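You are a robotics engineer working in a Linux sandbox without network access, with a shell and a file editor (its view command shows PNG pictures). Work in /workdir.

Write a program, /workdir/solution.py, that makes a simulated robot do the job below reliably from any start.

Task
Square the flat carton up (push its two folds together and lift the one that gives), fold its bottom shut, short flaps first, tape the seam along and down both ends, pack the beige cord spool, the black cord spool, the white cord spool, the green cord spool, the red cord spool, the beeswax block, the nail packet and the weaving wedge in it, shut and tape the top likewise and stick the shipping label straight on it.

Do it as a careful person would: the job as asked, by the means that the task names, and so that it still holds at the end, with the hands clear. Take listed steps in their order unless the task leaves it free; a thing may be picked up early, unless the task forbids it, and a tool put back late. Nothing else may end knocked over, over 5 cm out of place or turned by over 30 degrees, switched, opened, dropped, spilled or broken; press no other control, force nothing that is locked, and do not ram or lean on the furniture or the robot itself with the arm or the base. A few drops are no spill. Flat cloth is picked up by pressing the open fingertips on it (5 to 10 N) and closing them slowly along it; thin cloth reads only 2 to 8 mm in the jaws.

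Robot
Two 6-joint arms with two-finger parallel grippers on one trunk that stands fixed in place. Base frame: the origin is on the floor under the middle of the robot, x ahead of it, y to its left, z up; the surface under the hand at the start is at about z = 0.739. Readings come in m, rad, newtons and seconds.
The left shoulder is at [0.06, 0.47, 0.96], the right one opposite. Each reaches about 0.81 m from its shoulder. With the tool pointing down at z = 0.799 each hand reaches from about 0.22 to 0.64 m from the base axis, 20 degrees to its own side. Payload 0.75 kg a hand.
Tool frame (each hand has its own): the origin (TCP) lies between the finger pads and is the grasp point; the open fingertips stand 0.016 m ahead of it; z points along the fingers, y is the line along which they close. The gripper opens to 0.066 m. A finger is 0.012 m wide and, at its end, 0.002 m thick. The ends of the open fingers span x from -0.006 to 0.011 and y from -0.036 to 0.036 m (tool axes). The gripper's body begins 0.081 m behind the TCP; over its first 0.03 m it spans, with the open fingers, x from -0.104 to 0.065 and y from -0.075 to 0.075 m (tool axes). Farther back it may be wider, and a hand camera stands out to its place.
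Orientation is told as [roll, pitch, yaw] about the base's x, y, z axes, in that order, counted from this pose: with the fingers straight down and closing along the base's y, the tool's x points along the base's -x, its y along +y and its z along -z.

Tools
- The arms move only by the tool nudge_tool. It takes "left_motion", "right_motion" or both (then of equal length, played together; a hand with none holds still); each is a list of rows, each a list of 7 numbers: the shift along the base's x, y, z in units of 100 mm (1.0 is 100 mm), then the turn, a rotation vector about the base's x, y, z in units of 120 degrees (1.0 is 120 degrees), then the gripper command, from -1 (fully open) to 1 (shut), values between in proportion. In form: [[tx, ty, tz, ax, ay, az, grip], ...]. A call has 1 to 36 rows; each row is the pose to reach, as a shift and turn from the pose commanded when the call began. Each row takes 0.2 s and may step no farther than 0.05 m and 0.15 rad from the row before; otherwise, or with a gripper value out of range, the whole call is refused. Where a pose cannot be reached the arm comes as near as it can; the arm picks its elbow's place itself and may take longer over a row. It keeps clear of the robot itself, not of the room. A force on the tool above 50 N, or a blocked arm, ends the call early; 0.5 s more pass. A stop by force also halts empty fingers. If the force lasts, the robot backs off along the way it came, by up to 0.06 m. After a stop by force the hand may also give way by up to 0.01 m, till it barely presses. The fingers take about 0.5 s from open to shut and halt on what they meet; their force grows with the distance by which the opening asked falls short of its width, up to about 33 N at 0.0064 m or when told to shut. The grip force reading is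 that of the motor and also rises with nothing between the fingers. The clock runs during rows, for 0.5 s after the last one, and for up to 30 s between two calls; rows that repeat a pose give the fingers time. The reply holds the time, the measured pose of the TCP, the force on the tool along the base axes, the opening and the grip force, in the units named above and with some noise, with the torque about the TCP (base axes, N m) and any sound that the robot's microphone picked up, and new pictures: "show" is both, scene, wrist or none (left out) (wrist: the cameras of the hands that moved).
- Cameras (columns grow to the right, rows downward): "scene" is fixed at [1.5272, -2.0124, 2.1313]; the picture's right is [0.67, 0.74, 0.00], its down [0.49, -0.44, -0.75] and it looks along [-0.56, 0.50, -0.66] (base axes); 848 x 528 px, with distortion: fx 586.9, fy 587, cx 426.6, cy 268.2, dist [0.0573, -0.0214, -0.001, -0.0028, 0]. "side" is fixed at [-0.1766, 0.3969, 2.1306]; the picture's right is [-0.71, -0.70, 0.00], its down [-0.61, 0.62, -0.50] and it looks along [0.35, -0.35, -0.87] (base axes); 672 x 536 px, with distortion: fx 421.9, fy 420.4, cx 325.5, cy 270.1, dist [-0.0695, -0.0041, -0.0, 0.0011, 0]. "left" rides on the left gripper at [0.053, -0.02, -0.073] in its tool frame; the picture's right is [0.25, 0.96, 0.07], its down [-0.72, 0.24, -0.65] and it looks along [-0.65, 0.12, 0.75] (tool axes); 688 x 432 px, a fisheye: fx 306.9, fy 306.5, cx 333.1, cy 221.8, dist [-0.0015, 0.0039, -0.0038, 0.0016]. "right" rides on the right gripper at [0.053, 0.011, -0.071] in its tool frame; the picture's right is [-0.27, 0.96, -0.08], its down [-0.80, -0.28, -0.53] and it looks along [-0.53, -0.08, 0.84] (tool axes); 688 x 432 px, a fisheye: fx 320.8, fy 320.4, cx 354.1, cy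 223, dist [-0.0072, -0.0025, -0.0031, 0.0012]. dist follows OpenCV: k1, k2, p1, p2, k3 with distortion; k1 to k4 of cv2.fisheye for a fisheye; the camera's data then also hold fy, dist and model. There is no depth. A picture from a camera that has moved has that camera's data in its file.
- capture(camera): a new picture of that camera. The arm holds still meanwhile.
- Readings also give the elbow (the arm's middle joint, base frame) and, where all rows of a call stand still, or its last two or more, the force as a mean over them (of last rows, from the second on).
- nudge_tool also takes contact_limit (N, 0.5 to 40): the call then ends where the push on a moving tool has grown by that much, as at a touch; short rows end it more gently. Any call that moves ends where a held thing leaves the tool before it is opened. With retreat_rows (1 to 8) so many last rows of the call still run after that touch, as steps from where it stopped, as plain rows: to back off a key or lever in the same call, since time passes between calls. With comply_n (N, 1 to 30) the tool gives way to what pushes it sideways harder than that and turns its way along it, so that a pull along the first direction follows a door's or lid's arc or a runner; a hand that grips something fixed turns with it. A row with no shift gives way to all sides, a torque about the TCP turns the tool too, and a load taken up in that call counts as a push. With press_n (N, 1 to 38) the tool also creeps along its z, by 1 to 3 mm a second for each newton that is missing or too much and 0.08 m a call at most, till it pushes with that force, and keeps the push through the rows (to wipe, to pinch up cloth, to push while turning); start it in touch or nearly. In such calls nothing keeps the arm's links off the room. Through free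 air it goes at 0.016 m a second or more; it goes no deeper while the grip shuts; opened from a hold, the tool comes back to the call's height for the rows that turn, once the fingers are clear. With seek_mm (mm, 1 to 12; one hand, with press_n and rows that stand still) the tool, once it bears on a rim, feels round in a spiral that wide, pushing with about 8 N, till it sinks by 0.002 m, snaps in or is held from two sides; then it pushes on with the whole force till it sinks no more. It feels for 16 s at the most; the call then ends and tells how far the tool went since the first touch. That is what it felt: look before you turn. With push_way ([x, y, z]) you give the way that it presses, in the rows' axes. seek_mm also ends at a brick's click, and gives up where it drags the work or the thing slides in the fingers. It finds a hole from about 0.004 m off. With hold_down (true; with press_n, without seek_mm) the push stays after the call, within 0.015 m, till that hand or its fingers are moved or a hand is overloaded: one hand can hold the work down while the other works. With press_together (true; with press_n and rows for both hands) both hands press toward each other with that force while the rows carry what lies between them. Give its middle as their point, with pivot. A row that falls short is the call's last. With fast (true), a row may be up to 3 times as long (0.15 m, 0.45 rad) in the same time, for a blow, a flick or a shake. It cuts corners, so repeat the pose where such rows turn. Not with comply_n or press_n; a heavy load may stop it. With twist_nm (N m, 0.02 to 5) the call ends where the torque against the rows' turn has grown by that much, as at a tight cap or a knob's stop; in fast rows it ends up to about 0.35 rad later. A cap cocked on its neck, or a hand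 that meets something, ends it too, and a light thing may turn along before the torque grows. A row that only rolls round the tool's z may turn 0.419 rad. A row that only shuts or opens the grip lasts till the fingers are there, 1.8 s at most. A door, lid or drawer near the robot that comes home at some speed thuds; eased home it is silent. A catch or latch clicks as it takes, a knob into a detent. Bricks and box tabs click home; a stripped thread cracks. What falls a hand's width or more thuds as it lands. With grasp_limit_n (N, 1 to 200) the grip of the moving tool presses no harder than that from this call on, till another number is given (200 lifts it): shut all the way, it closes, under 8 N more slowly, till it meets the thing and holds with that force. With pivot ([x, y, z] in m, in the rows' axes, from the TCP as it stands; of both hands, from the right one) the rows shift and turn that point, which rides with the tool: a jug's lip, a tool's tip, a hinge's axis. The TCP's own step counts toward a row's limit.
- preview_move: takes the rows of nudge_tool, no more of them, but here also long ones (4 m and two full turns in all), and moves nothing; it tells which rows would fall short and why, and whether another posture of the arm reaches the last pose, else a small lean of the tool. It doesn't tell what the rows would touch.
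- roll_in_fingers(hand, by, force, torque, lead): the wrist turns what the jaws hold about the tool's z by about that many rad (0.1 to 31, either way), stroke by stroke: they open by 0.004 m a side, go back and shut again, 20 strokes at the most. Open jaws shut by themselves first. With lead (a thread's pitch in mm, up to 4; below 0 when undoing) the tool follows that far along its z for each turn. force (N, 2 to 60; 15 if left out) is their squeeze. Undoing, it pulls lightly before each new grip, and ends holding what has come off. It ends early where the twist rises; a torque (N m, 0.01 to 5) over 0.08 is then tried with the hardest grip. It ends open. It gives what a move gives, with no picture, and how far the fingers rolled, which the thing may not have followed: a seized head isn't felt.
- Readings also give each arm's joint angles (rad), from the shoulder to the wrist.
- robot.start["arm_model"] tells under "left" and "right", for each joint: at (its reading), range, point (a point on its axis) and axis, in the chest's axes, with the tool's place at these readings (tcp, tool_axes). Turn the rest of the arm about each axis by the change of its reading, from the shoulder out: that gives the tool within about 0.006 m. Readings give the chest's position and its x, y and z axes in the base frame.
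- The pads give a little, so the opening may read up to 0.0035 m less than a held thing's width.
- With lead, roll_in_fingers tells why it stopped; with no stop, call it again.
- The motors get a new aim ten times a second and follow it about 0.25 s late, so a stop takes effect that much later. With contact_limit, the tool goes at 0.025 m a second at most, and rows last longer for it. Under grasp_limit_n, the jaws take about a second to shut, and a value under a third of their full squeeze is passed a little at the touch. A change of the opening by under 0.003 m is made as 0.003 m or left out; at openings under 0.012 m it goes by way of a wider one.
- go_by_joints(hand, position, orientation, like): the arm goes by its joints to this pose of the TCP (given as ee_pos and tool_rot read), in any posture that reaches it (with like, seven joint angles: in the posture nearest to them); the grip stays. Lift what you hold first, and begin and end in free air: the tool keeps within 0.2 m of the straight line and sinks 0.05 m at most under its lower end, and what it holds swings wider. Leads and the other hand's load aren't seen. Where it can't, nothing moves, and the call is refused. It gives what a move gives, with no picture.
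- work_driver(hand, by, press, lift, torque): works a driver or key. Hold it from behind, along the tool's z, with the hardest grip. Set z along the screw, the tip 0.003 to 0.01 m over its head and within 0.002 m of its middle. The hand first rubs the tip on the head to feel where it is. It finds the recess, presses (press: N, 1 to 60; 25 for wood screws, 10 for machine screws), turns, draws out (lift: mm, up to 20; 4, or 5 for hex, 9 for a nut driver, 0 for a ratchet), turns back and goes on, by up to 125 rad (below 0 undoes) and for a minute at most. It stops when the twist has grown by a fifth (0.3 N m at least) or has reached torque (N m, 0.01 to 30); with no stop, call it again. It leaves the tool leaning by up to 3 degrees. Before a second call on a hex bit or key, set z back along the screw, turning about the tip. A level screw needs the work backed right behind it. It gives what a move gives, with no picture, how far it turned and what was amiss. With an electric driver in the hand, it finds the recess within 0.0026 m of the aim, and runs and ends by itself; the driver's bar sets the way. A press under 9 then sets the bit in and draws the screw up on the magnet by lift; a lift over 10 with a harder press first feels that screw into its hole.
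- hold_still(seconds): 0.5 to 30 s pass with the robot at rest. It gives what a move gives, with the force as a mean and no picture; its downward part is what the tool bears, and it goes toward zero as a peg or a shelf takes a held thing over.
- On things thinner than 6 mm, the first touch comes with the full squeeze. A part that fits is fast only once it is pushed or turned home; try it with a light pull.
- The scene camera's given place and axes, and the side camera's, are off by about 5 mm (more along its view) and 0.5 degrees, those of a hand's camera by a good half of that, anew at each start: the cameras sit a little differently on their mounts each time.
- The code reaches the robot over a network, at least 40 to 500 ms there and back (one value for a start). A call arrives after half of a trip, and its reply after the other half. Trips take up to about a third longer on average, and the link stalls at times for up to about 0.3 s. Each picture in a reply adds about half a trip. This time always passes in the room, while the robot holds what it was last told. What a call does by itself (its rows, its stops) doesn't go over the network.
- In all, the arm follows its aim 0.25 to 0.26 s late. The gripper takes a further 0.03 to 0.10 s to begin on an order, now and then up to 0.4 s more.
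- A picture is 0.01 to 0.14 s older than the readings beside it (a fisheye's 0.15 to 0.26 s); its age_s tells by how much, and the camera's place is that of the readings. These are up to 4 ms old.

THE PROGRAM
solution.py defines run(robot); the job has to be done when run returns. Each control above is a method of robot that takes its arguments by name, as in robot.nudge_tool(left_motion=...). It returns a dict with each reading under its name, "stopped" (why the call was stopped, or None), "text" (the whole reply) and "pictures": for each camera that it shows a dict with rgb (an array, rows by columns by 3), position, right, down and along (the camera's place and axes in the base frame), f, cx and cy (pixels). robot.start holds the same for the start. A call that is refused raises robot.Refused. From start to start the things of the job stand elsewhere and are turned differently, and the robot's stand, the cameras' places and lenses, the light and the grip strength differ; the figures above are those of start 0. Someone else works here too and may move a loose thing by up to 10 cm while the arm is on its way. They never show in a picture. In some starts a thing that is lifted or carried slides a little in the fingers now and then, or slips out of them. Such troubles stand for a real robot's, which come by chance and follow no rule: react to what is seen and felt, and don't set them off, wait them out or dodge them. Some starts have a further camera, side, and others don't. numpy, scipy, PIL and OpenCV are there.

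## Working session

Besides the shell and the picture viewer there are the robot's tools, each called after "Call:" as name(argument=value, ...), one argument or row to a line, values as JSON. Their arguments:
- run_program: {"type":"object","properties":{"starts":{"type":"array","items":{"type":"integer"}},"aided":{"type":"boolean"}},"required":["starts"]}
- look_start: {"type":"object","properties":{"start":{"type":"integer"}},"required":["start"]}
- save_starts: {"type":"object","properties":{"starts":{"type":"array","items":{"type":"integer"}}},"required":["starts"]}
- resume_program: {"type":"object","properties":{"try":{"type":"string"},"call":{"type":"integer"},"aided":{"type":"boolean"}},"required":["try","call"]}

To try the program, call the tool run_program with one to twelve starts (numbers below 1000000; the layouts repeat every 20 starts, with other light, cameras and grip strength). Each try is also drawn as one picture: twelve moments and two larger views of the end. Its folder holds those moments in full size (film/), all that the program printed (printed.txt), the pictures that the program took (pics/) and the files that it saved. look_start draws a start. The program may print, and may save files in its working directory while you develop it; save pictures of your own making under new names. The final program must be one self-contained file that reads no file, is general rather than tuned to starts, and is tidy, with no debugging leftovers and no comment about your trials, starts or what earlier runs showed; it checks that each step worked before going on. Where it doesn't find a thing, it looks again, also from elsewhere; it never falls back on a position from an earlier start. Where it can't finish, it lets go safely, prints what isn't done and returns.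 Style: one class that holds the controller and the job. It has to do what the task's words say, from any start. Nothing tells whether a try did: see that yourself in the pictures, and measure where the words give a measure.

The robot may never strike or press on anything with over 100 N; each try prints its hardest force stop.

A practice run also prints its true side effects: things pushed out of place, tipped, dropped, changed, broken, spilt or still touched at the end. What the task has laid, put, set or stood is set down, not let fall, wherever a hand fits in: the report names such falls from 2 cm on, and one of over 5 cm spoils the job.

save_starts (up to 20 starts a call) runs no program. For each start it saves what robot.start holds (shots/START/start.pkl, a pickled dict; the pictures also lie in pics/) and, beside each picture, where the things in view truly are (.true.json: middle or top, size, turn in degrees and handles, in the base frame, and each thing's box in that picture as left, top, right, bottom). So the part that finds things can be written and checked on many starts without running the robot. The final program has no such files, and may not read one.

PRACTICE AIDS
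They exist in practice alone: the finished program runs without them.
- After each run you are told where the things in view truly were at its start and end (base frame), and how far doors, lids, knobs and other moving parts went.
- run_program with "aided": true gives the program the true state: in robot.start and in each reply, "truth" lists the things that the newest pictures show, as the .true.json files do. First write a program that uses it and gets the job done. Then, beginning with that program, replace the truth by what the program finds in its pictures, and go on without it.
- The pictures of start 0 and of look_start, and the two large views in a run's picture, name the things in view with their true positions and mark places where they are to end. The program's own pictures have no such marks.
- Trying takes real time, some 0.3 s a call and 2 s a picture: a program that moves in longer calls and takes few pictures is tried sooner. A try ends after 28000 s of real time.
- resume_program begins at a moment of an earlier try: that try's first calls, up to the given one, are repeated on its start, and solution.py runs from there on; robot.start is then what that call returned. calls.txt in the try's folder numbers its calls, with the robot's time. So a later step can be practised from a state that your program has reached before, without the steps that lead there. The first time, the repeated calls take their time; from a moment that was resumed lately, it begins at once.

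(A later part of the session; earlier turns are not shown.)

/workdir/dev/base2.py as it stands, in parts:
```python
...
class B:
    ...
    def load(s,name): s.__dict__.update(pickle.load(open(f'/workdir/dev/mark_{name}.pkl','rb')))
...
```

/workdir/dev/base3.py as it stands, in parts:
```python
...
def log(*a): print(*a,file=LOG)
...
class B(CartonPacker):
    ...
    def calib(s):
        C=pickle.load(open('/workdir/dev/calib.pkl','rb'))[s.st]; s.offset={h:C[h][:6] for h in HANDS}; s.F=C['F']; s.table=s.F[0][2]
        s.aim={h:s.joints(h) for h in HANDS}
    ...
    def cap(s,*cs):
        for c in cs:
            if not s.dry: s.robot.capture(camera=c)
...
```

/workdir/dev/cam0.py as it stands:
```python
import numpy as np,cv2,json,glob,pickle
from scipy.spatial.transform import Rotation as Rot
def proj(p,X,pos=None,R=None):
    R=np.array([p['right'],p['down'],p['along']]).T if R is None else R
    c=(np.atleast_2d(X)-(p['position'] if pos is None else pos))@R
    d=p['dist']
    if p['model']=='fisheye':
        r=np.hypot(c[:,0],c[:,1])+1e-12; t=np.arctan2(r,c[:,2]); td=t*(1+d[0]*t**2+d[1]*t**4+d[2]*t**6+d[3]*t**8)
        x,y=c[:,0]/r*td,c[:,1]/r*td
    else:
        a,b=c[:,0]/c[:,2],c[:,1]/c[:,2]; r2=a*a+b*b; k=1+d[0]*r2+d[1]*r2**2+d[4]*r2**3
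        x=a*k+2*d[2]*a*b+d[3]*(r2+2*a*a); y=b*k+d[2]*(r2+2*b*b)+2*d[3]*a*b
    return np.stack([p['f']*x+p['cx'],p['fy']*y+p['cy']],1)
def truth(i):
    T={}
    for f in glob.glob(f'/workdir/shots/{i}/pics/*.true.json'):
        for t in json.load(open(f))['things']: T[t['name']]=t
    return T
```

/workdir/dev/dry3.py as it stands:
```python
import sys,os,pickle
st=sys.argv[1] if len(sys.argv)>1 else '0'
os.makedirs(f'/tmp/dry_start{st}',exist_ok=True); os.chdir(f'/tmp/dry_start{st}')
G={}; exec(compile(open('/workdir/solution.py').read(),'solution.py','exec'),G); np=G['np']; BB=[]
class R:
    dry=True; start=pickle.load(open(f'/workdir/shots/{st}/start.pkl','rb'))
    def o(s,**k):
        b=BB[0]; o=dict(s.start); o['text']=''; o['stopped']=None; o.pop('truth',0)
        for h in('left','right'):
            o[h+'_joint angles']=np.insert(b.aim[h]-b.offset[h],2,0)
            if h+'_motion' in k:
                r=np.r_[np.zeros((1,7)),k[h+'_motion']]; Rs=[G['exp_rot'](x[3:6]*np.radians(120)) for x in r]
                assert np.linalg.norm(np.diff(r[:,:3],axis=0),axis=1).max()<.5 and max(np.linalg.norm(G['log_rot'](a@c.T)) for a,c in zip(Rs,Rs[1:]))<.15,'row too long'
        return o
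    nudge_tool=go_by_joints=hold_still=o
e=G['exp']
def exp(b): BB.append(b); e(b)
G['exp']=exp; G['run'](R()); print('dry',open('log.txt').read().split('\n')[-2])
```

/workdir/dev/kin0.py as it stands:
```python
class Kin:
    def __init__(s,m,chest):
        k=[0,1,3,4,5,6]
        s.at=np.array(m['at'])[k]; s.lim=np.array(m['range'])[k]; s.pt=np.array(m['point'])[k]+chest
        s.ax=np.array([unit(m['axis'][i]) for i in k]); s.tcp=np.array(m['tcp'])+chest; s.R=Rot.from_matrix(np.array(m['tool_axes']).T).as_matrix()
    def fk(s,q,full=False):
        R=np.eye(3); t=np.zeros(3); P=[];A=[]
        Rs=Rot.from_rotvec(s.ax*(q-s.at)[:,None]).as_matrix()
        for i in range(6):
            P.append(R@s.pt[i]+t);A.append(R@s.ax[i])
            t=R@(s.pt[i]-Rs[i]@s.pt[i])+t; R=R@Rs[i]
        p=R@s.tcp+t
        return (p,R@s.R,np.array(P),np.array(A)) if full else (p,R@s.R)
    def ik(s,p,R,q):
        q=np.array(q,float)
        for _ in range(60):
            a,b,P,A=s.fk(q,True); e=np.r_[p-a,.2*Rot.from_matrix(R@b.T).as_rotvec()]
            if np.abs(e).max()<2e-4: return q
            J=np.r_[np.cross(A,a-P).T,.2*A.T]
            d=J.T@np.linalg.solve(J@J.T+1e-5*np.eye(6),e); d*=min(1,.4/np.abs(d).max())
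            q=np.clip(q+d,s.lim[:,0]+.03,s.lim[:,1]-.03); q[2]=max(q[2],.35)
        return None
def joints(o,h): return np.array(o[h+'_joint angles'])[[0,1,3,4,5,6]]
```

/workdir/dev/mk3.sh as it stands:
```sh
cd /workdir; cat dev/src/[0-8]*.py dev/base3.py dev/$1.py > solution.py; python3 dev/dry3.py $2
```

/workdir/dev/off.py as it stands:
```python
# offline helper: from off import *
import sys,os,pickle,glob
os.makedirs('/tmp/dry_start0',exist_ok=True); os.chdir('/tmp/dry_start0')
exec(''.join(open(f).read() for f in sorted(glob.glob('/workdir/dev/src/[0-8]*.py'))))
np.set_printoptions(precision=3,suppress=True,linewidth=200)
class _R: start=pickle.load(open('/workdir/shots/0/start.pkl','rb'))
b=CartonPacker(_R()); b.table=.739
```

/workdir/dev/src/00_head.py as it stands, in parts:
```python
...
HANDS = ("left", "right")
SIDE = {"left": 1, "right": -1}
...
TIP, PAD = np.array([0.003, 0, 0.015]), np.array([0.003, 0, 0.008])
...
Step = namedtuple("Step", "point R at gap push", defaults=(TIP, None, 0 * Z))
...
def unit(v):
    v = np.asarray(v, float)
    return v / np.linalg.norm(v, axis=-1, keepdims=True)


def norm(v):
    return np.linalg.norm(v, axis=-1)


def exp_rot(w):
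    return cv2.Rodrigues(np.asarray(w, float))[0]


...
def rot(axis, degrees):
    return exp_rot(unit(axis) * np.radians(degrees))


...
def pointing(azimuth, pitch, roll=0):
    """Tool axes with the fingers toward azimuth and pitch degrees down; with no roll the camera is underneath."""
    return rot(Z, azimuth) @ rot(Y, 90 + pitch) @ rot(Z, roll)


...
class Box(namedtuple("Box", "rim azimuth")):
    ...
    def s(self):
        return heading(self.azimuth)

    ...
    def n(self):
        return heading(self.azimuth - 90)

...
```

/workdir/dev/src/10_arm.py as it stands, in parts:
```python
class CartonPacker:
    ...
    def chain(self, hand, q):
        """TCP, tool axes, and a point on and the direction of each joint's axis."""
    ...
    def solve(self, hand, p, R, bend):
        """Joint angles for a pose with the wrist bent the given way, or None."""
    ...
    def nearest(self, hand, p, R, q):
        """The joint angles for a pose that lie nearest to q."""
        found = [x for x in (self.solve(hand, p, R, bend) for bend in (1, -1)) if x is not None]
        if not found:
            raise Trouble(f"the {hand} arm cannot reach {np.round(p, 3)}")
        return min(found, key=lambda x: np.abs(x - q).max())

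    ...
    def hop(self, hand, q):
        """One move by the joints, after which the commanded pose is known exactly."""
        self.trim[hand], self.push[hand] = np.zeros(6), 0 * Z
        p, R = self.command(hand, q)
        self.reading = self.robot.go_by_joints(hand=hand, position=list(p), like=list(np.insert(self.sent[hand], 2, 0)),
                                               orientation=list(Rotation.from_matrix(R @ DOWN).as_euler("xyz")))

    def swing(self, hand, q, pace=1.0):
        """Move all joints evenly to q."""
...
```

View /tmp/m.png

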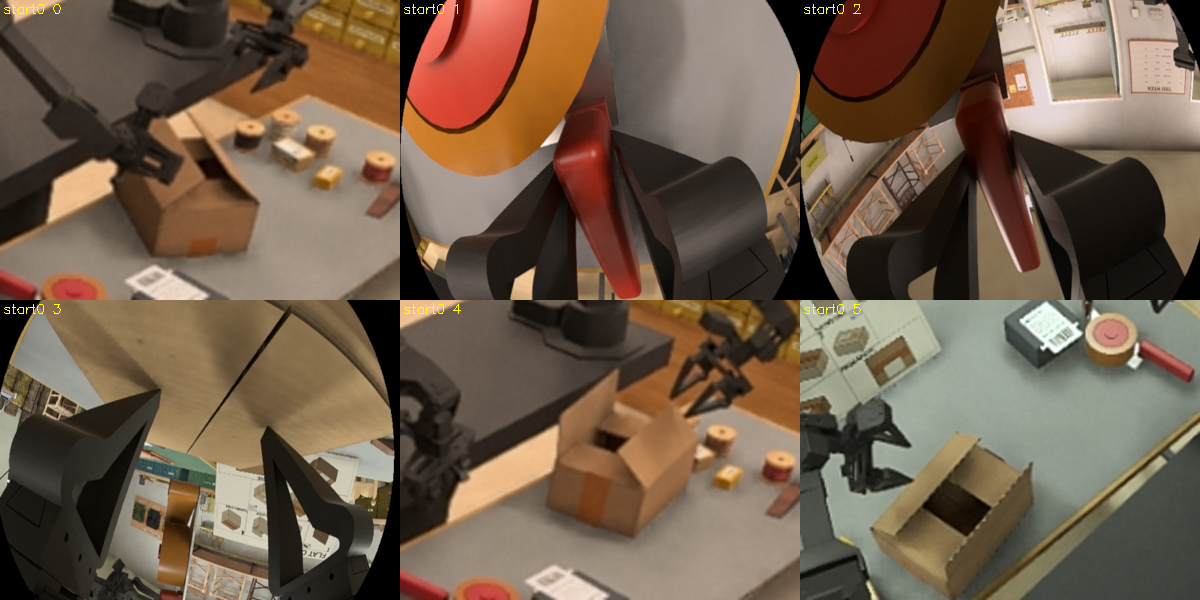

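```bash
cd /workdir; cat dev/v.py dev/cal2.py; ls runs | head -12; cat dev/t4.py | head -50; sed -n 1,12p runs/062_start0/calls.txt
```

```text
import sys; sys.path.insert(0,'/workdir/dev')
from cam0 import *
exec(open('/workdir/dev/old/head2.py').read())
np.set_printoptions(precision=4,suppress=True,linewidth=200)
def last(): return sorted(glob.glob('/workdir/runs/*'))[-1]
class V:
    def __init__(s,d=None):
        d=d or last(); st=int(d.split('start')[-1].split('_')[0]); s.L,s.C=pickle.load(open(d+'/log.pkl','rb'))
        S=pickle.load(open(f'/workdir/shots/{st}/start.pkl','rb')); s.cal=pickle.load(open('/workdir/dev/calib.pkl','rb'))[st]
        s.arm={h:arm_of(S['arm_model'][h],S['chest position']) for h in HANDS}
    def tool(s,i,h): return chain(s.arm[h],np.array(s.L[i][1][h+'_joint angles'])[JOINTS]+s.cal[h][:6])[:2]
    def cam(s,i):
        h,o,c=s.L[i]; p=c['pictures'][h]; Rc=np.array([p['right'],p['down'],p['along']]).T
        if h not in HANDS: return p,p['position'],Rc
        q=np.array(o[h+'_joint angles'])[JOINTS]; a,R=chain(s.arm[h],q)[:2]
        z=s.cal[h]; a2,R2=s.tool(i,h)
        return p,a2+R2@(R.T@(p['position']-a)+z[6:9]),R2@exp_rot(z[9:])@R.T@Rc
    def ortho(s,i,o,right,up,w,h,sc,grid=20,gamma=1):
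        p,pos,R=s.cam(i); U,W=np.meshgrid((np.arange(w)-w//2)/sc/1000,(h//2-np.arange(h))/sc/1000)
        P=(o+U[...,None]*right+W[...,None]*up).reshape(-1,3)
        m=proj(p,P,pos,R).reshape(h,w,2).astype(np.float32)
        im=cv2.remap(p['rgb'][...,::-1],m[...,0],m[...,1],cv2.INTER_CUBIC); im=(255*(im/255.)**gamma).astype(np.uint8)
        for x in range(-30*grid,30*grid,grid):
            for z in range(-30*grid,30*grid,grid): cv2.circle(im,(int(w//2+x*sc),int(h//2+z*sc)),1,(255,0,0) if x==0 or z==0 else (0,255,255),-1)
        return im
from cal1 import *
out=pickle.load(open('/workdir/dev/cal1.pkl','rb'))
def grav(K,q):
    p,R,P,A=K.fk(q,True)
    ms=[(.8,P[1]*.3+P[2]*.7,1),(.32,P[2]*.65+P[4]*.35,2),(.41,P[2]*.15+P[4]*.85,3),(.115,P[4]+R[:,2]*.047,4),(.5,p+R@[-.01,0,-.11],5)]
    t=np.zeros(6)
    for m,c,k in ms:
        for j in range(k+1): t[j]+=A[j]@np.cross(c-P[j],[0,0,-9.81*m])
    return t
names=['off']*6+['cam']*6+['cmp']*6+['play']*6+['base']*6+['gain']*6+['dir']*6
for use in (['off','cam'],['off','cam','cmp'],['off','cam','cmp','play'],['off','cam','cmp','play','base'],['off','cam','cmp','play','gain'],['off','cam','cmp','play','dir'],['off','cam','cmp','play','dir','gain','base']):
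  print(use); mask=np.array([n in use for n in names])
  for st in out:
    S=pickle.load(open(f'/workdir/runs/004_start{st}/start.pkl','rb'))
    for h in('left','right'):
        K=Kin(S['arm_model'][h],S['chest position']); D=[d for d in out[st][0] if d[0]==h]
        pre=[];ql=joints(S,h)
        for _,o,p,r,x in D:
            q=joints(o,h); a,R=K.fk(q); Rc=np.array([p['right'],p['down'],p['along']]).T
            pre.append((q,grav(K,q),R.T@(p['position']-a),R.T@Rc,campose(p,x),np.sign(q-ql))); ql=q
        def res(y):
            z=np.zeros(len(names)); z[mask]=y; E=[]
            for q,t,cp,cR,(tp,tR),dr in pre:
                a,R=K.fk(q+z[:6]+z[12:18]*t+z[18:24]*np.tanh(t/.03)+z[30:36]*(q-K.at)+z[36:42]*dr)
                Rb=Rot.from_rotvec(z[27:30]).as_matrix(); a=Rb@(a-K.pt[1])+K.pt[1]+z[24:27]; R=Rb@R
                Rm=R@Rot.from_rotvec(z[9:12]).as_matrix()@cR
                E.append(np.r_[(a+R@(cp+z[6:9])+Rm@[0,0,.2]-tp-tR@[0,0,.2])*1000,np.degrees(Rot.from_matrix(Rm@tR.T).as_rotvec())*3])
            return np.r_[np.ravel(E),y/.03]
        f=least_squares(res,np.zeros(mask.sum()),x_scale=.01); E=f.fun[:len(pre)*6].reshape(-1,6)
        print(' ',st,h[0],'rms mm %.2f deg %.2f'%(E[:,:3].std(),E[:,3:].std()/3),end=' ')
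        if len(use) in(2,4,7): print(' | '.join(' '.join('%.0f'%v for v in r) for r in f.x.reshape(-1,6)*1000))
        else: print()
002_start0
003_start0
004_start0
004_start11
004_start3
005_start0
006_start0
007_start0
008_start0
009_start0
010_start0
011_start0
from v import *
s=V()
a=[s.ortho(1,np.array([.4,-.4,.739+z]),X,Y,720,360,2) for z in(.054,.002)]
b=[s.ortho(i,np.array([.53,-.4,.739+z]),X,Y,360,360,4,10,.7) for i,z in((2,.054),(3,.054),(3,.002),(2,.002))]
c=[cv2.resize(s.L[i][2]['pictures']['right']['rgb'][::-1,::-1,::-1],(480,300)) for i in(4,5,6)]
cv2.imwrite('/workdir/pics/a.png',np.vstack([np.hstack(a),np.hstack(b),np.hstack(c)]))
1 1.9 s go_by_joints
2 4.6 s go_by_joints
3 7.0 s nudge_tool
4 9.8 s nudge_tool
5 11.7 s nudge_tool
6 16.5 s nudge_tool
7 22.2 s nudge_tool
8 28.8 s nudge_tool
9 49.7 s hold_still
10 56.2 s nudge_tool
11 63.0 s nudge_tool
12 67.5 s nudge_tool
```

```bash
cd /workdir && cat dev/cal3.py; sed -n 1,45p dev/cal1.py; python3 - <<'P'
import pickle,numpy as np,cv2
np.set_printoptions(precision=3,suppress=True,linewidth=200)
C=pickle.load(open('dev/calib.pkl','rb'))
for k in C: print(k,C[k]['left'],'\n ',C[k]['right'])
I=[]
for i in range(0,20):
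    S=pickle.load(open(f'shots/{i}/start.pkl','rb')); p=S['pictures']['scene']
    if i<13: print(i,np.array(p['position']).round(1),int(p['f']),p['rgb'].shape[:2],S['pictures']['left']['rgb'].shape[:2],int(S['pictures']['left']['f']),S['pictures']['left'].get('model'),np.round(S['left_ee_pos'],2),np.round(S['right_ee_pos'],2))
P
```

```text
from cal1 import *
out=pickle.load(open('/workdir/dev/cal1.pkl','rb')); C={}
for st in out:
    S=pickle.load(open(f'/workdir/runs/004_start{st}/start.pkl','rb')); C[st]={'F':flatframe(st)}
    for h in('left','right'):
        K=Kin(S['arm_model'][h],S['chest position']); D=[d for d in out[st][0] if d[0]==h]; pre=[]
        for _,o,p,r,x in D:
            q=joints(o,h); a,R=K.fk(q); Rc=np.array([p['right'],p['down'],p['along']]).T
            pre.append((q,R.T@(p['position']-a),R.T@Rc,campose(p,x)))
        def res(z):
            E=[]
            for q,cp,cR,(tp,tR) in pre:
                a,R=K.fk(q+z[:6]); Rm=R@Rot.from_rotvec(z[9:12]).as_matrix()@cR
                E.append(np.r_[(a+R@(cp+z[6:9])+Rm@[0,0,.2]-tp-tR@[0,0,.2])*1000,np.degrees(Rot.from_matrix(Rm@tR.T).as_rotvec())*3])
            return np.r_[np.ravel(E),z/np.repeat([.03,.03,.003,.005],3)]
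        f=least_squares(res,np.zeros(12),x_scale=.01,loss='cauchy',f_scale=2); C[st][h]=f.x; print(st,h,(f.x*1000).round())
pickle.dump(C,open('/workdir/dev/calib.pkl','wb'))
import sys; sys.path.insert(0,'/workdir/dev')
from cam0 import *
exec(open('/workdir/dev/base1.py').read()); exec(open('/workdir/dev/kin0.py').read())
from scipy.optimize import least_squares
from scipy.ndimage import map_coordinates
def flatframe(i):
    T=truth(i); c=np.array(T['flat carton']['centre']); b=np.array(T['flat carton back wall']['pivot'])
    v=(c-b);v[2]=0;v=unit(v); u=np.array([v[1],-v[0],0]); c[2]=T['flat carton']['foot_top_z'][0]
    return c,u,v
def flatmodel(g):
    Lb,Ll,sl,sr,eL,eR=g
    zt=.0132; zl=lambda y:.0073+(.12-y)/.17*.006
    S=[]
    for s in(-1,1):
        S+=[((s*Lb,-.28,zt),(s*Lb,-.06,zt),(s,0,0)),((s*Ll,-.04,zl(-.04)),(s*Ll,.11,zl(.11)),(s,0,0)),
            ((s*.056,-.05+sl,zt),(s*.125,-.05+sl,zt),(0,-1,0)),((s*.056,-.05-sr,zt),(s*.125,-.05-sr,zt),(0,1,0)),
            ((s*.056,.12-eL,.0073),(s*.125,.12-eL,.0073),(0,1,0)),((s*.056,-.29+eR,zt),(s*.125,-.29+eR,zt),(0,-1,0))]
    S+=[((-.04,.12,.0073),(.04,.12,.0073),(0,1,0)),((-.04,-.29,zt),(.04,-.29,zt),(0,-1,0))]
    P=[];Tn=[];N=[]
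    for k,(a,b,n) in enumerate(S):
        m=[24,18,8,8,8,8][k%6] if k<12 else 8
        P+=list(np.linspace(a,b,m));Tn+=[unit(np.subtract(b,a))]*m;N+=[n]*m
    return np.array(P),np.array(Tn),np.array(N,float)
G0=np.array([.137,.133,.003,.001,.003,.001])
def campose(p,x):
    R=np.array([p['right'],p['down'],p['along']]).T
    return p['position']+x[:3],Rot.from_rotvec(x[3:]).as_matrix()@R
def fitpic(p,F,g,x0):
    c,u,v=F; M=np.array([u,v,Z]); P,Tn,N=flatmodel(g); P=P@M+c;Tn=Tn@M;N=N@M
    im=cv2.GaussianBlur(p['rgb'].astype(np.float32),(0,0),.6); f=im[...,0]-im[...,2]
    dark=cv2.dilate(cv2.morphologyEx((im.max(2)<75).astype(np.uint8),cv2.MORPH_OPEN,np.ones((11,11))),np.ones((11,11)))
    x=x0.copy()
    for w in(30,20,12,7,4,3,3):
        pos,R=campose(p,x); q=proj(p,P,pos,R); t=proj(p,P+1e-3*Tn,pos,R)-q; t/=np.linalg.norm(t,axis=1)[:,None]
        n=np.stack([t[:,1],-t[:,0]],1); n*=np.sign(((proj(p,P+1e-3*N,pos,R)-q)*n).sum(1))[:,None]
        s=np.arange(-w,w+.1,.25); Q=q[:,None]+n[:,None]*s[None,:,None]
        pr=map_coordinates(f,[Q[...,1],Q[...,0]],order=1,mode='nearest'); gr=pr[:,:-6]-pr[:,6:]
        k=gr.argmax(1); m=q+n*s[k+3][:,None]
        ok=(gr.max(1)>8)&(m[:,0]>5)&(m[:,0]<682)&(m[:,1]>4)&(m[:,1]<427)&(k>0)&(k<gr.shape[1]-1)
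        ok&=map_coordinates(dark,[m[:,1],m[:,0]],order=0)==0
        if ok.sum()<30: return None
        def res(x): return np.r_[((proj(p,P[ok],*campose(p,x))-m[ok])*n[ok]).sum(1),x[:3]/.02*(w/3),x[3:]/.1]
        x=least_squares(res,x,loss='cauchy',f_scale=w/6,x_scale=.01).x
    r=res(x)[:-6]; return x,ok,m,n,r
if __name__=='__main__':
0 [-0.014  0.002 -0.005  0.035  0.012 -0.075  0.     0.003 -0.     0.003  0.     0.   ] 
  [-0.033  0.01  -0.02   0.053  0.06  -0.074 -0.002 -0.001  0.002 -0.007 -0.003 -0.001]
3 [ 0.052  0.014 -0.014 -0.14  -0.005  0.014  0.003  0.002  0.001 -0.003  0.006 -0.001] 
  [-0.015  0.012 -0.014  0.01   0.04   0.005 -0.008 -0.005  0.007 -0.004  0.002  0.   ]
11 [-0.017 -0.011  0.015  0.062 -0.027  0.043 -0.004  0.002 -0.002  0.001 -0.001 -0.001] 
  [ 0.     0.012 -0.014 -0.035  0.04  -0.032 -0.004 -0.005  0.005  0.003  0.001 -0.   ]
0 [ 1.5 -2.   2.1] 586 (528, 848) (432, 688) 306 fisheye [0.33 0.38 1.03] [0.29 0.03 0.95]
1 [-0.7  1.8  2.3] 718 (528, 848) (432, 688) 322 fisheye [0.35 0.39 1.02] [0.29 0.02 0.95]
2 [-0.4  0.2  2.2] 604 (528, 848) (432, 688) 317 fisheye [0.3  0.44 0.98] [0.29 0.03 0.95]
3 [-0.2  0.4  2.2] 604 (528, 848) (432, 688) 326 fisheye [0.31 0.4  1.06] [0.28 0.04 0.95]
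4 [-1.1  0.7  1.9] 520 (528, 848) (432, 688) 324 fisheye [0.42 0.41 0.97] [0.29 0.   0.94]
5 [0.  0.9 2.1] 654 (528, 848) (432, 688) 341 fisheye [0.38 0.41 0.98] [0.29 0.03 0.95]
6 [-0.4  0.3  2.2] 483 (528, 848) (432, 688) 305 fisheye [0.31 0.36 1.03] [ 0.35 -0.02  0.96]
7 [-0.6  0.5  1.8] 442 (528, 848) (432, 688) 317 fisheye [0.32 0.31 1.08] [ 0.35 -0.    0.95]
8 [-0.8  0.1  2. ] 437 (528, 848) (432, 688) 321 fisheye [0.34 0.37 1.01] [ 0.35 -0.    0.96]
9 [-0.4  1.3  2.1] 732 (528, 848) (432, 688) 327 fisheye [0.37 0.4  1.02] [0.29 0.03 0.95]
10 [-0.6  0.2  2.1] 503 (528, 848) (432, 688) 327 fisheye [0.34 0.38 0.99] [0.35 0.01 0.95]
11 [-0.7  0.1  2.1] 453 (528, 848) (432, 688) 316 fisheye [0.35 0.39 1.07] [0.29 0.04 0.95]
12 [-0.9  0.3  1.7] 398 (528, 848) (432, 688) 313 fisheye [0.33 0.36 0.99] [0.29 0.01 1.  ]
```

```bash
cd /workdir && df -h /workdir | tail -1; du -sh runs; cat > dev/hull.py <<'P'
import numpy as np
from itertools import product
def hull(gap=.066):
    P=[[x,s*(gap/2+.002+.38*k),.015-k] for s in(1,-1) for k in(0,.02,.045,.067) for x in(.008+.27*k,-.002-.5*k)]
    P+=list(product((-.035,.02),(-.075,-.04,0,.04,.075),(-.081,-.11)))+list(product((.04,.066),(-.04,0,.03),(-.068,-.095)))
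    P+=[[x,y,z] for y in(-.03,0,.03) for x,z in((-.104,-.096),(-.12,-.135),(-.066,-.1135))]+list(product((-.04,.03),(-.035,.035),(-.15,-.2)))
    return np.array(P)
P
cat > dev/design.py <<'P'
import sys; sys.path.insert(0,'/workdir/dev')
from off import *
from hull import hull
H=hull(); rng=np.random.default_rng(0)
EYE=np.array([.053,0,-.072]); TILT=rot(Y,17)
def look(t,az,pitch,d,roll): return Step(t-d*pointing(az,pitch)[:,2],pointing(az,pitch,180+roll)@TILT,EYE)
C=np.array([.435,.02,.75]); pts=[];nor=[]
for s in(1,-1):
    pts+=[C+[s*.135,y,0] for y in np.linspace(-.19,.19,6)]+[C+[x,s*.205,0] for x in np.linspace(-.12,.12,4)]; nor+=[Y]*6+[X]*4
pts=np.array(pts); tan=np.array(nor)
def obs(h,q,x,c):
    p,R=b.chain(h,q+x[:6])[:2]; pos=p+R@(EYE+x[6:9]); Rc=R@exp_rot(x[9:12]); P=(pts-C)@exp_rot(c[3]*Z).T+C+c[:3]
    return unit((P-pos)@Rc),unit((P+.01*tan-pos)@Rc)
cands=[]
for h in HANDS:
  for az,pitch,d,roll,bend in product(range(-10,121,20),(35,50,65,80),(.3,.38,.46),(-90,-45,0,45,90,180),(1,-1)):
    az=-SIDE[h]*az; s=look(C,az,pitch,d,roll); p=s.point-s.R@EYE; q=b.solve(h,p,s.R,bend)
    if q is None or abs(q[3])>2 or abs(q[5])>2.2 or abs(q[4])<.3 or abs(q[4])>1.9 or q[2]<.6: continue
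    W=p+H@s.R.T
    if W[:,2].min()<.9 or W[:,0].max()>.6: continue
    e,t=obs(h,q,np.zeros(12),np.zeros(4)); n=unit(np.cross(e,t)); a=np.degrees(np.arctan2(-e[:,0],e[:,2])); sd=np.degrees(np.arcsin(np.abs(e[:,1])))
    vis=(a>0)&(sd<50)&((a<30)|(sd<15)&(a<60))
    if vis.sum()<11: continue
    J=np.zeros((len(pts),28)); o=4+12*HANDS.index(h)
    for k in range(16):
        z=np.zeros(16); z[k]=1e-5; J[:,k if k<4 else o+k-4]=((obs(h,q,z[4:],z[:4])[0]-e)*n).sum(1)/1e-5
    J=J[vis]; Jc=J[:,o+6:o+12]*([.0008]*3+[.003]*3); S=Jc@Jc.T+np.eye(len(J))*.001**2
    cands.append((h,(az,pitch,d,roll,bend),q,J.T@np.linalg.solve(S,J),vis.sum()))
print(len(cands))
G=[]
for h in HANDS:
    o=4+12*HANDS.index(h)
    for pitch,roll in((60,90),(8,90),(30,0),(90,180)):
        R=pointing(-SIDE[h]*75,pitch,SIDE[h]*roll); P=np.array([.4,SIDE[h]*.12,.8]); q=b.nearest(h,P-R@TIP,R,np.zeros(6)); _,_,pt,ax=b.chain(h,q); J=np.zeros((3,28)); J[:,o:o+6]=np.cross(ax,P-pt).T; J[:,:3]=-np.eye(3); J[:,3]=-np.cross(Z,P-C); G.append(J)
G=np.vstack(G); I0=np.diag(1/np.r_[[1]*4,np.tile(np.repeat([.025,.06,.004,.005],3),2]**2) if 0 else np.diag(1/np.r_[np.ones(4),np.tile(np.repeat([.025,.06,.004,.005],3),2)]**2)
P
sed -i '$d' dev/design.py; cat >> dev/design.py <<'P'
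G=np.vstack(G); I0=np.diag(1/np.r_[np.ones(4),np.tile(np.repeat([.025,.06,.004,.005],3),2)]**2)
cost=lambda I:np.sqrt(np.trace(G@np.linalg.solve(I,G.T))/8)*1000
D={}
for c in cands:
    az,pitch,d,roll,bend=c[1]; D.setdefault((-SIDE[c[0]]*az,pitch,d,roll if roll==180 else -SIDE[c[0]]*roll,bend),[]).append(c)
D={k:v for k,v in D.items() if len(v)==2}; M={k:v[0][3]+v[1][3] for k,v in D.items()}; ch=[]
for i in range(9):
    I=I0+sum(M[k] for k in ch); ch.append(min((k for k in M if k not in ch),key=lambda k:cost(I+M[k]))); print(ch[-1],D[ch[-1]][1][2].round(2),D[ch[-1]][1][4],cost(I+M[ch[-1]]).round(2))
P
python3 dev/design.py
```

```text
/dev/vda        252G  2.7G   79G   4% /
1.1G	runs
289
(90, 50, 0.38, 45, -1) [ 0.39  0.11  2.06 -1.91 -0.74 -1.19] 15 10.64
(-10, 35, 0.46, 180, 1) [ 1.63  0.85  0.61 -0.66  1.8   1.69] 20 3.93
(70, 35, 0.46, -90, 1) [ 0.08  0.01  2.22  1.13  1.18 -0.35] 15 1.73
(50, 80, 0.3, 90, 1) [ 1.08  0.81  0.66 -0.33  1.56 -1.35] 11 1.42
(30, 50, 0.38, 0, -1) [ 1.42  0.04  2.22  1.7  -0.72  1.99] 14 1.27
(90, 35, 0.46, 90, -1) [ 0.09 -0.02  2.26 -1.84 -0.9  -0.64] 14 1.14
(90, 80, 0.3, -45, 1) [0.69 0.86 0.61 0.43 1.59 1.48] 12 1.05
(90, 35, 0.38, 180, 1) [ 0.36  0.25  1.78  0.76  0.99 -1.6 ] 14 0.99
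(-10, 50, 0.38, 0, 1) [ 1.57  0.82  0.93 -0.97  1.62 -1.33] 15 0.93
```

```bash
cd /workdir && cat > dev/f18.py <<'P'
SURVEY=[(1.63,.85,.61,-.66,1.8,1.69),(.69,.86,.61,.43,1.59,1.48),(1.08,.81,.66,-.33,1.56,-1.35),(1.57,.82,.93,-.97,1.62,-1.33),(.36,.25,1.78,.76,.99,-1.6),(.08,.01,2.22,1.13,1.18,-.35),(1.42,.04,2.22,1.7,-.72,1.99),(.39,.11,2.06,-1.91,-.74,-1.19)]
PARK=np.array([0,-.3,1.9,0,1.3,0]); EYE=np.array([.053,0,-.072])
def look(b,h,pos,az,pitch,roll=180):
    s=Step(np.array(pos),pointing(az,pitch,roll)@rot(Y,20),EYE); q=b.solve(h,s.point-s.R@EYE,s.R,1); b.swing(h,q,1.2); b.cap(h)
    if b.dry: log(h,q)
def exp(b):
    b.table=.739
    for h in HANDS: b.hop(h,b.aim[h])
    b.swing('left',PARK)
    for h in('right','left'):
        for q in SURVEY: b.swing(h,np.array(q),1.2); b.cap(h)
        if h=='right': L=[((.36,-.3,1.06),-20,62),((.5,-.2,1.04),-30,70),((.5,-.42,1.04),50,62),((.36,-.54,1.03),65,62),((.27,-.42,1.02),0,62)]
        else: L=[((.33,.25,1.1),0,68),((.53,.25,1.06),0,85),((.53,.45,1.06),0,85),((.42,.37,1.1),0,90),((.3,.5,1.1),0,70),((.48,.62,1.05),-90,52),((.18,.38,1.1),0,55)]
        for l in L: look(b,h,*l)
        b.swing(h,PARK)
P
python3 - <<'P'
f='dev/dry3.py'; s=open(f).read()
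s=s.replace("e=G['exp']","""sys.path.insert(0,'/workdir/dev'); from hull import hull
cmd=G['CartonPacker'].command; WARN={}
def command(b,h,q):
    p,R,P,_=b.chain(h,q); W=np.r_[p+hull(b.gap[h])@R.T,P[3:4]-[0,0,.03]]; t=getattr(b,'table',.739)
    for name,d in (('table',W[8:,2]-t),('platform',np.maximum(W[:,0]-.2,W[:,2]-.833)),('leaflet',np.maximum(.68-W[:,0],np.abs(W[:,1]-.12)-.3)),
                   ('feeder',np.maximum(np.maximum(.43-W[:,0],W[:,1]+np.interp(W[:,0],[.45,.55],[.24,.17])),W[:,2]-t-.078)),('goods',np.maximum(np.maximum(np.interp(W[:,0],[.45,.6],[.245,.16])-W[:,1],.23-W[:,0]),W[:,2]-t-.047))):
        if d.min()<.012: k=(b.n+1,h,name); WARN[k]=min(WARN.get(k,1),d.min())
    return cmd(b,h,q)
G['CartonPacker'].command=command
e=G['exp']""")+"print(' '.join('#%d%s:%s%d'%(k[0],k[1][0],k[2],v*1000) for k,v in WARN.items()))\n"
open(f,'w').write(s)
P
sh dev/mk3.sh f18; cat /tmp/dry_start0/log.txt
```

```text
dry FAIL #31 [('exp', 26), ('exp', 611), ('look', 601), ('swing', 276)] TypeError("unsupported operand type(s) for -: 'NoneType' and 'float'")

right [ 0.88  -0.118  2.246 -1.014  0.97  -1.322]
right [ 0.782  0.461  1.444 -0.748  1.148 -1.548]
right [-0.14   0.159  1.977  1.059  0.808  1.434]
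right [-0.656  0.035  2.185  0.855  1.291  0.942]
right [ 0.56  -0.766  2.865 -0.987  0.493 -1.816]
left [ 0.988 -0.252  2.183 -0.779  0.919 -1.757]
left [ 0.539  0.277  1.56  -0.271  0.942 -2.483]
FAIL #31 [('exp', 26), ('exp', 611), ('look', 601), ('swing', 276)] TypeError("unsupported operand type(s) for -: 'NoneType' and 'float'")
```

```bash
cd /workdir && python3 - <<'P'
f='dev/f18.py'; s=open(f).read()
s=s.replace("roll=180","roll=0").replace("rot(Y,20)","rot(Y,30)")
a=s.index("        if h=='right'"); e=s.index("        for l in L")
s=s[:a]+"""        if h=='right': L=[((.44,-.28,1.06),0,65),((.56,-.24,1.05),0,88),((.54,-.42,1.05),60,62),((.38,-.52,1.03),65,68),((.33,-.36,1.03),-20,80)]
        else: L=[((.36,.24,1.1),0,72),((.55,.25,1.07),0,90),((.56,.45,1.07),0,90),((.42,.37,1.1),0,90),((.33,.5,1.1),0,75),((.48,.64,1.04),-90,48),((.18,.38,1.06),0,48)]
"""+s[e:]
open(f,'w').write(s)
P
sh dev/mk3.sh f18; cat /tmp/dry_start0/log.txt
```

```text
dry FAIL #13 [('exp', 26), ('exp', 611), ('look', 601), ('swing', 276)] TypeError("unsupported operand type(s) for -: 'NoneType' and 'float'")

right [0.404 0.448 1.195 0.034 1.579 0.403]
FAIL #13 [('exp', 26), ('exp', 611), ('look', 601), ('swing', 276)] TypeError("unsupported operand type(s) for -: 'NoneType' and 'float'")
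```

```bash
cd /workdir && cat > dev/design2.py <<'P'
import sys; sys.path.insert(0,'/workdir/dev')
from off import *
from hull import hull
H=hull(); rng=np.random.default_rng(0); EYE=np.array([.053,0,-.072])
def design(h,pts,N,dmax):
    C=[]
    for _ in range(30000):
        q=np.round(rng.uniform([-.7,-.6,.7,-1.3,.4,-2.6],[1.3,.8,2.4,1.3,1.8,2.6]),1); p,R=b.chain(h,q)[:2]; W=p+H@R.T
        if W[:,2].min()<.91 or W[:,0].max()>.62: continue
        r=pts-p-R@EYE; d=norm(r); e=unit(r)@R; a=np.degrees(np.arctan2(-e[:,0],e[:,2])); sd=np.degrees(np.arcsin(np.abs(e[:,1])))
        vis=(a>6)&((sd<38)&(a<25)|(sd<14)&(a<58))&(d<dmax)&(unit(r)[:,2]<-.6)
        if vis.mean()>.15: u=unit(r); C.append((q,vis[:,None,None]*(np.eye(3)-u[:,:,None]*u[:,None])/(d**2+.2**2)[:,None,None],vis))
    I=np.tile(np.eye(3)*.05,(len(pts),1,1)); n=0
    for i in range(N):
        c=min(C,key=lambda c:np.trace(np.linalg.inv(I+c[1]),axis1=1,axis2=2).mean()); I=I+c[1]; n=n+c[2]*1; p,R=b.chain(h,c[0])[:2]
        print(tuple(map(float,c[0])),p+R@EYE,c[2].mean().round(2),n.min(),n.mean().round(1))
design('left',np.array([(x,y,.77) for x in np.linspace(.27,.69,7) for y in np.linspace(.2,.54,6) if (x>.45 or y>.26) and np.hypot(x-.06,y-.47)<.67]),7,.52)
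design('right',np.array([(x,y,.81) for x in np.linspace(.45,.74,5) for y in(-.21,-.28,-.35)]+[(x,y,.78) for x in (.27,.35,.43,.5) for y in(-.36,-.42,-.48)]),5,.42)
P
python3 dev/design2.py
```

```text
(-0.1, -0.1, 1.6, 0.5, 1.3, 2.4) [0.472 0.426 1.209] 0.68 0 0.7
(0.6, 0.4, 1.2, -0.7, 1.4, -2.5) [0.557 0.252 1.132] 0.63 0 1.3
(0.3, -0.4, 2.0, 0.4, 1.4, 1.7) [0.283 0.299 1.155] 0.53 1 1.8
(-0.1, 0.2, 1.3, 0.6, 1.7, 1.3) [0.461 0.397 1.187] 0.66 1 2.5
(-0.4, -0.3, 2.4, 1.2, 0.7, 2.0) [0.399 0.528 1.074] 0.53 1 3.0
(-0.7, -0.2, 2.0, 0.5, 1.2, -2.3) [0.332 0.678 1.07 ] 0.5 2 3.5
(1.3, 0.3, 1.7, -1.0, 1.4, -1.9) [0.305 0.078 1.066] 0.39 2 3.9
(0.1, -0.1, 1.9, 0.6, 1.0, 2.0) [ 0.444 -0.337  1.126] 0.63 0 0.6
(0.8, 0.6, 1.1, -0.8, 1.5, -1.4) [ 0.507 -0.194  1.084] 0.59 0 1.2
(0.2, -0.1, 1.8, 0.2, 1.5, 1.1) [ 0.337 -0.34   1.111] 0.56 0 1.8
(-0.1, 0.2, 1.8, 0.6, 0.5, 2.6) [ 0.573 -0.486  1.059] 0.33 1 2.1
(-0.7, -0.0, 1.9, 0.5, 1.8, -0.5) [ 0.262 -0.598  1.081] 0.41 1 2.5
```

```bash
cd /workdir && cat > dev/f18.py <<'P'
SURVEY=[(1.63,.85,.61,-.66,1.8,1.69),(.69,.86,.61,.43,1.59,1.48),(1.08,.81,.66,-.33,1.56,-1.35),(1.57,.82,.93,-.97,1.62,-1.33),(.36,.25,1.78,.76,.99,-1.6),(.08,.01,2.22,1.13,1.18,-.35),(1.42,.04,2.22,1.7,-.72,1.99),(.39,.11,2.06,-1.91,-.74,-1.19)]
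PARK=np.array([0,-.3,1.9,0,1.3,0])
LOOK={'left':[(1.3,.3,1.7,-1,1.4,-1.9),(.6,.4,1.2,-.7,1.4,-2.5),(-.7,-.2,2,.5,1.2,-2.3),(-.4,-.3,2.4,1.2,.7,2),(-.1,-.1,1.6,.5,1.3,2.4),(-.1,.2,1.3,.6,1.7,1.3),(.3,-.4,2,.4,1.4,1.7)],
 'right':[(.8,.6,1.1,-.8,1.5,-1.4),(-.7,0,1.9,.5,1.8,-.5),(-.1,.2,1.8,.6,.5,2.6),(.1,-.1,1.9,.6,1,2),(.2,-.1,1.8,.2,1.5,1.1)]}
def exp(b):
    b.table=.739
    for h in HANDS: b.hop(h,b.aim[h])
    b.swing('left',PARK)
    for h in('right','left'):
        for q in SURVEY+LOOK[h]: b.swing(h,np.array(q),1.2); b.cap(h)
        b.swing(h,PARK)
P
sh dev/mk3.sh f18
```

```text
dry END 36
```

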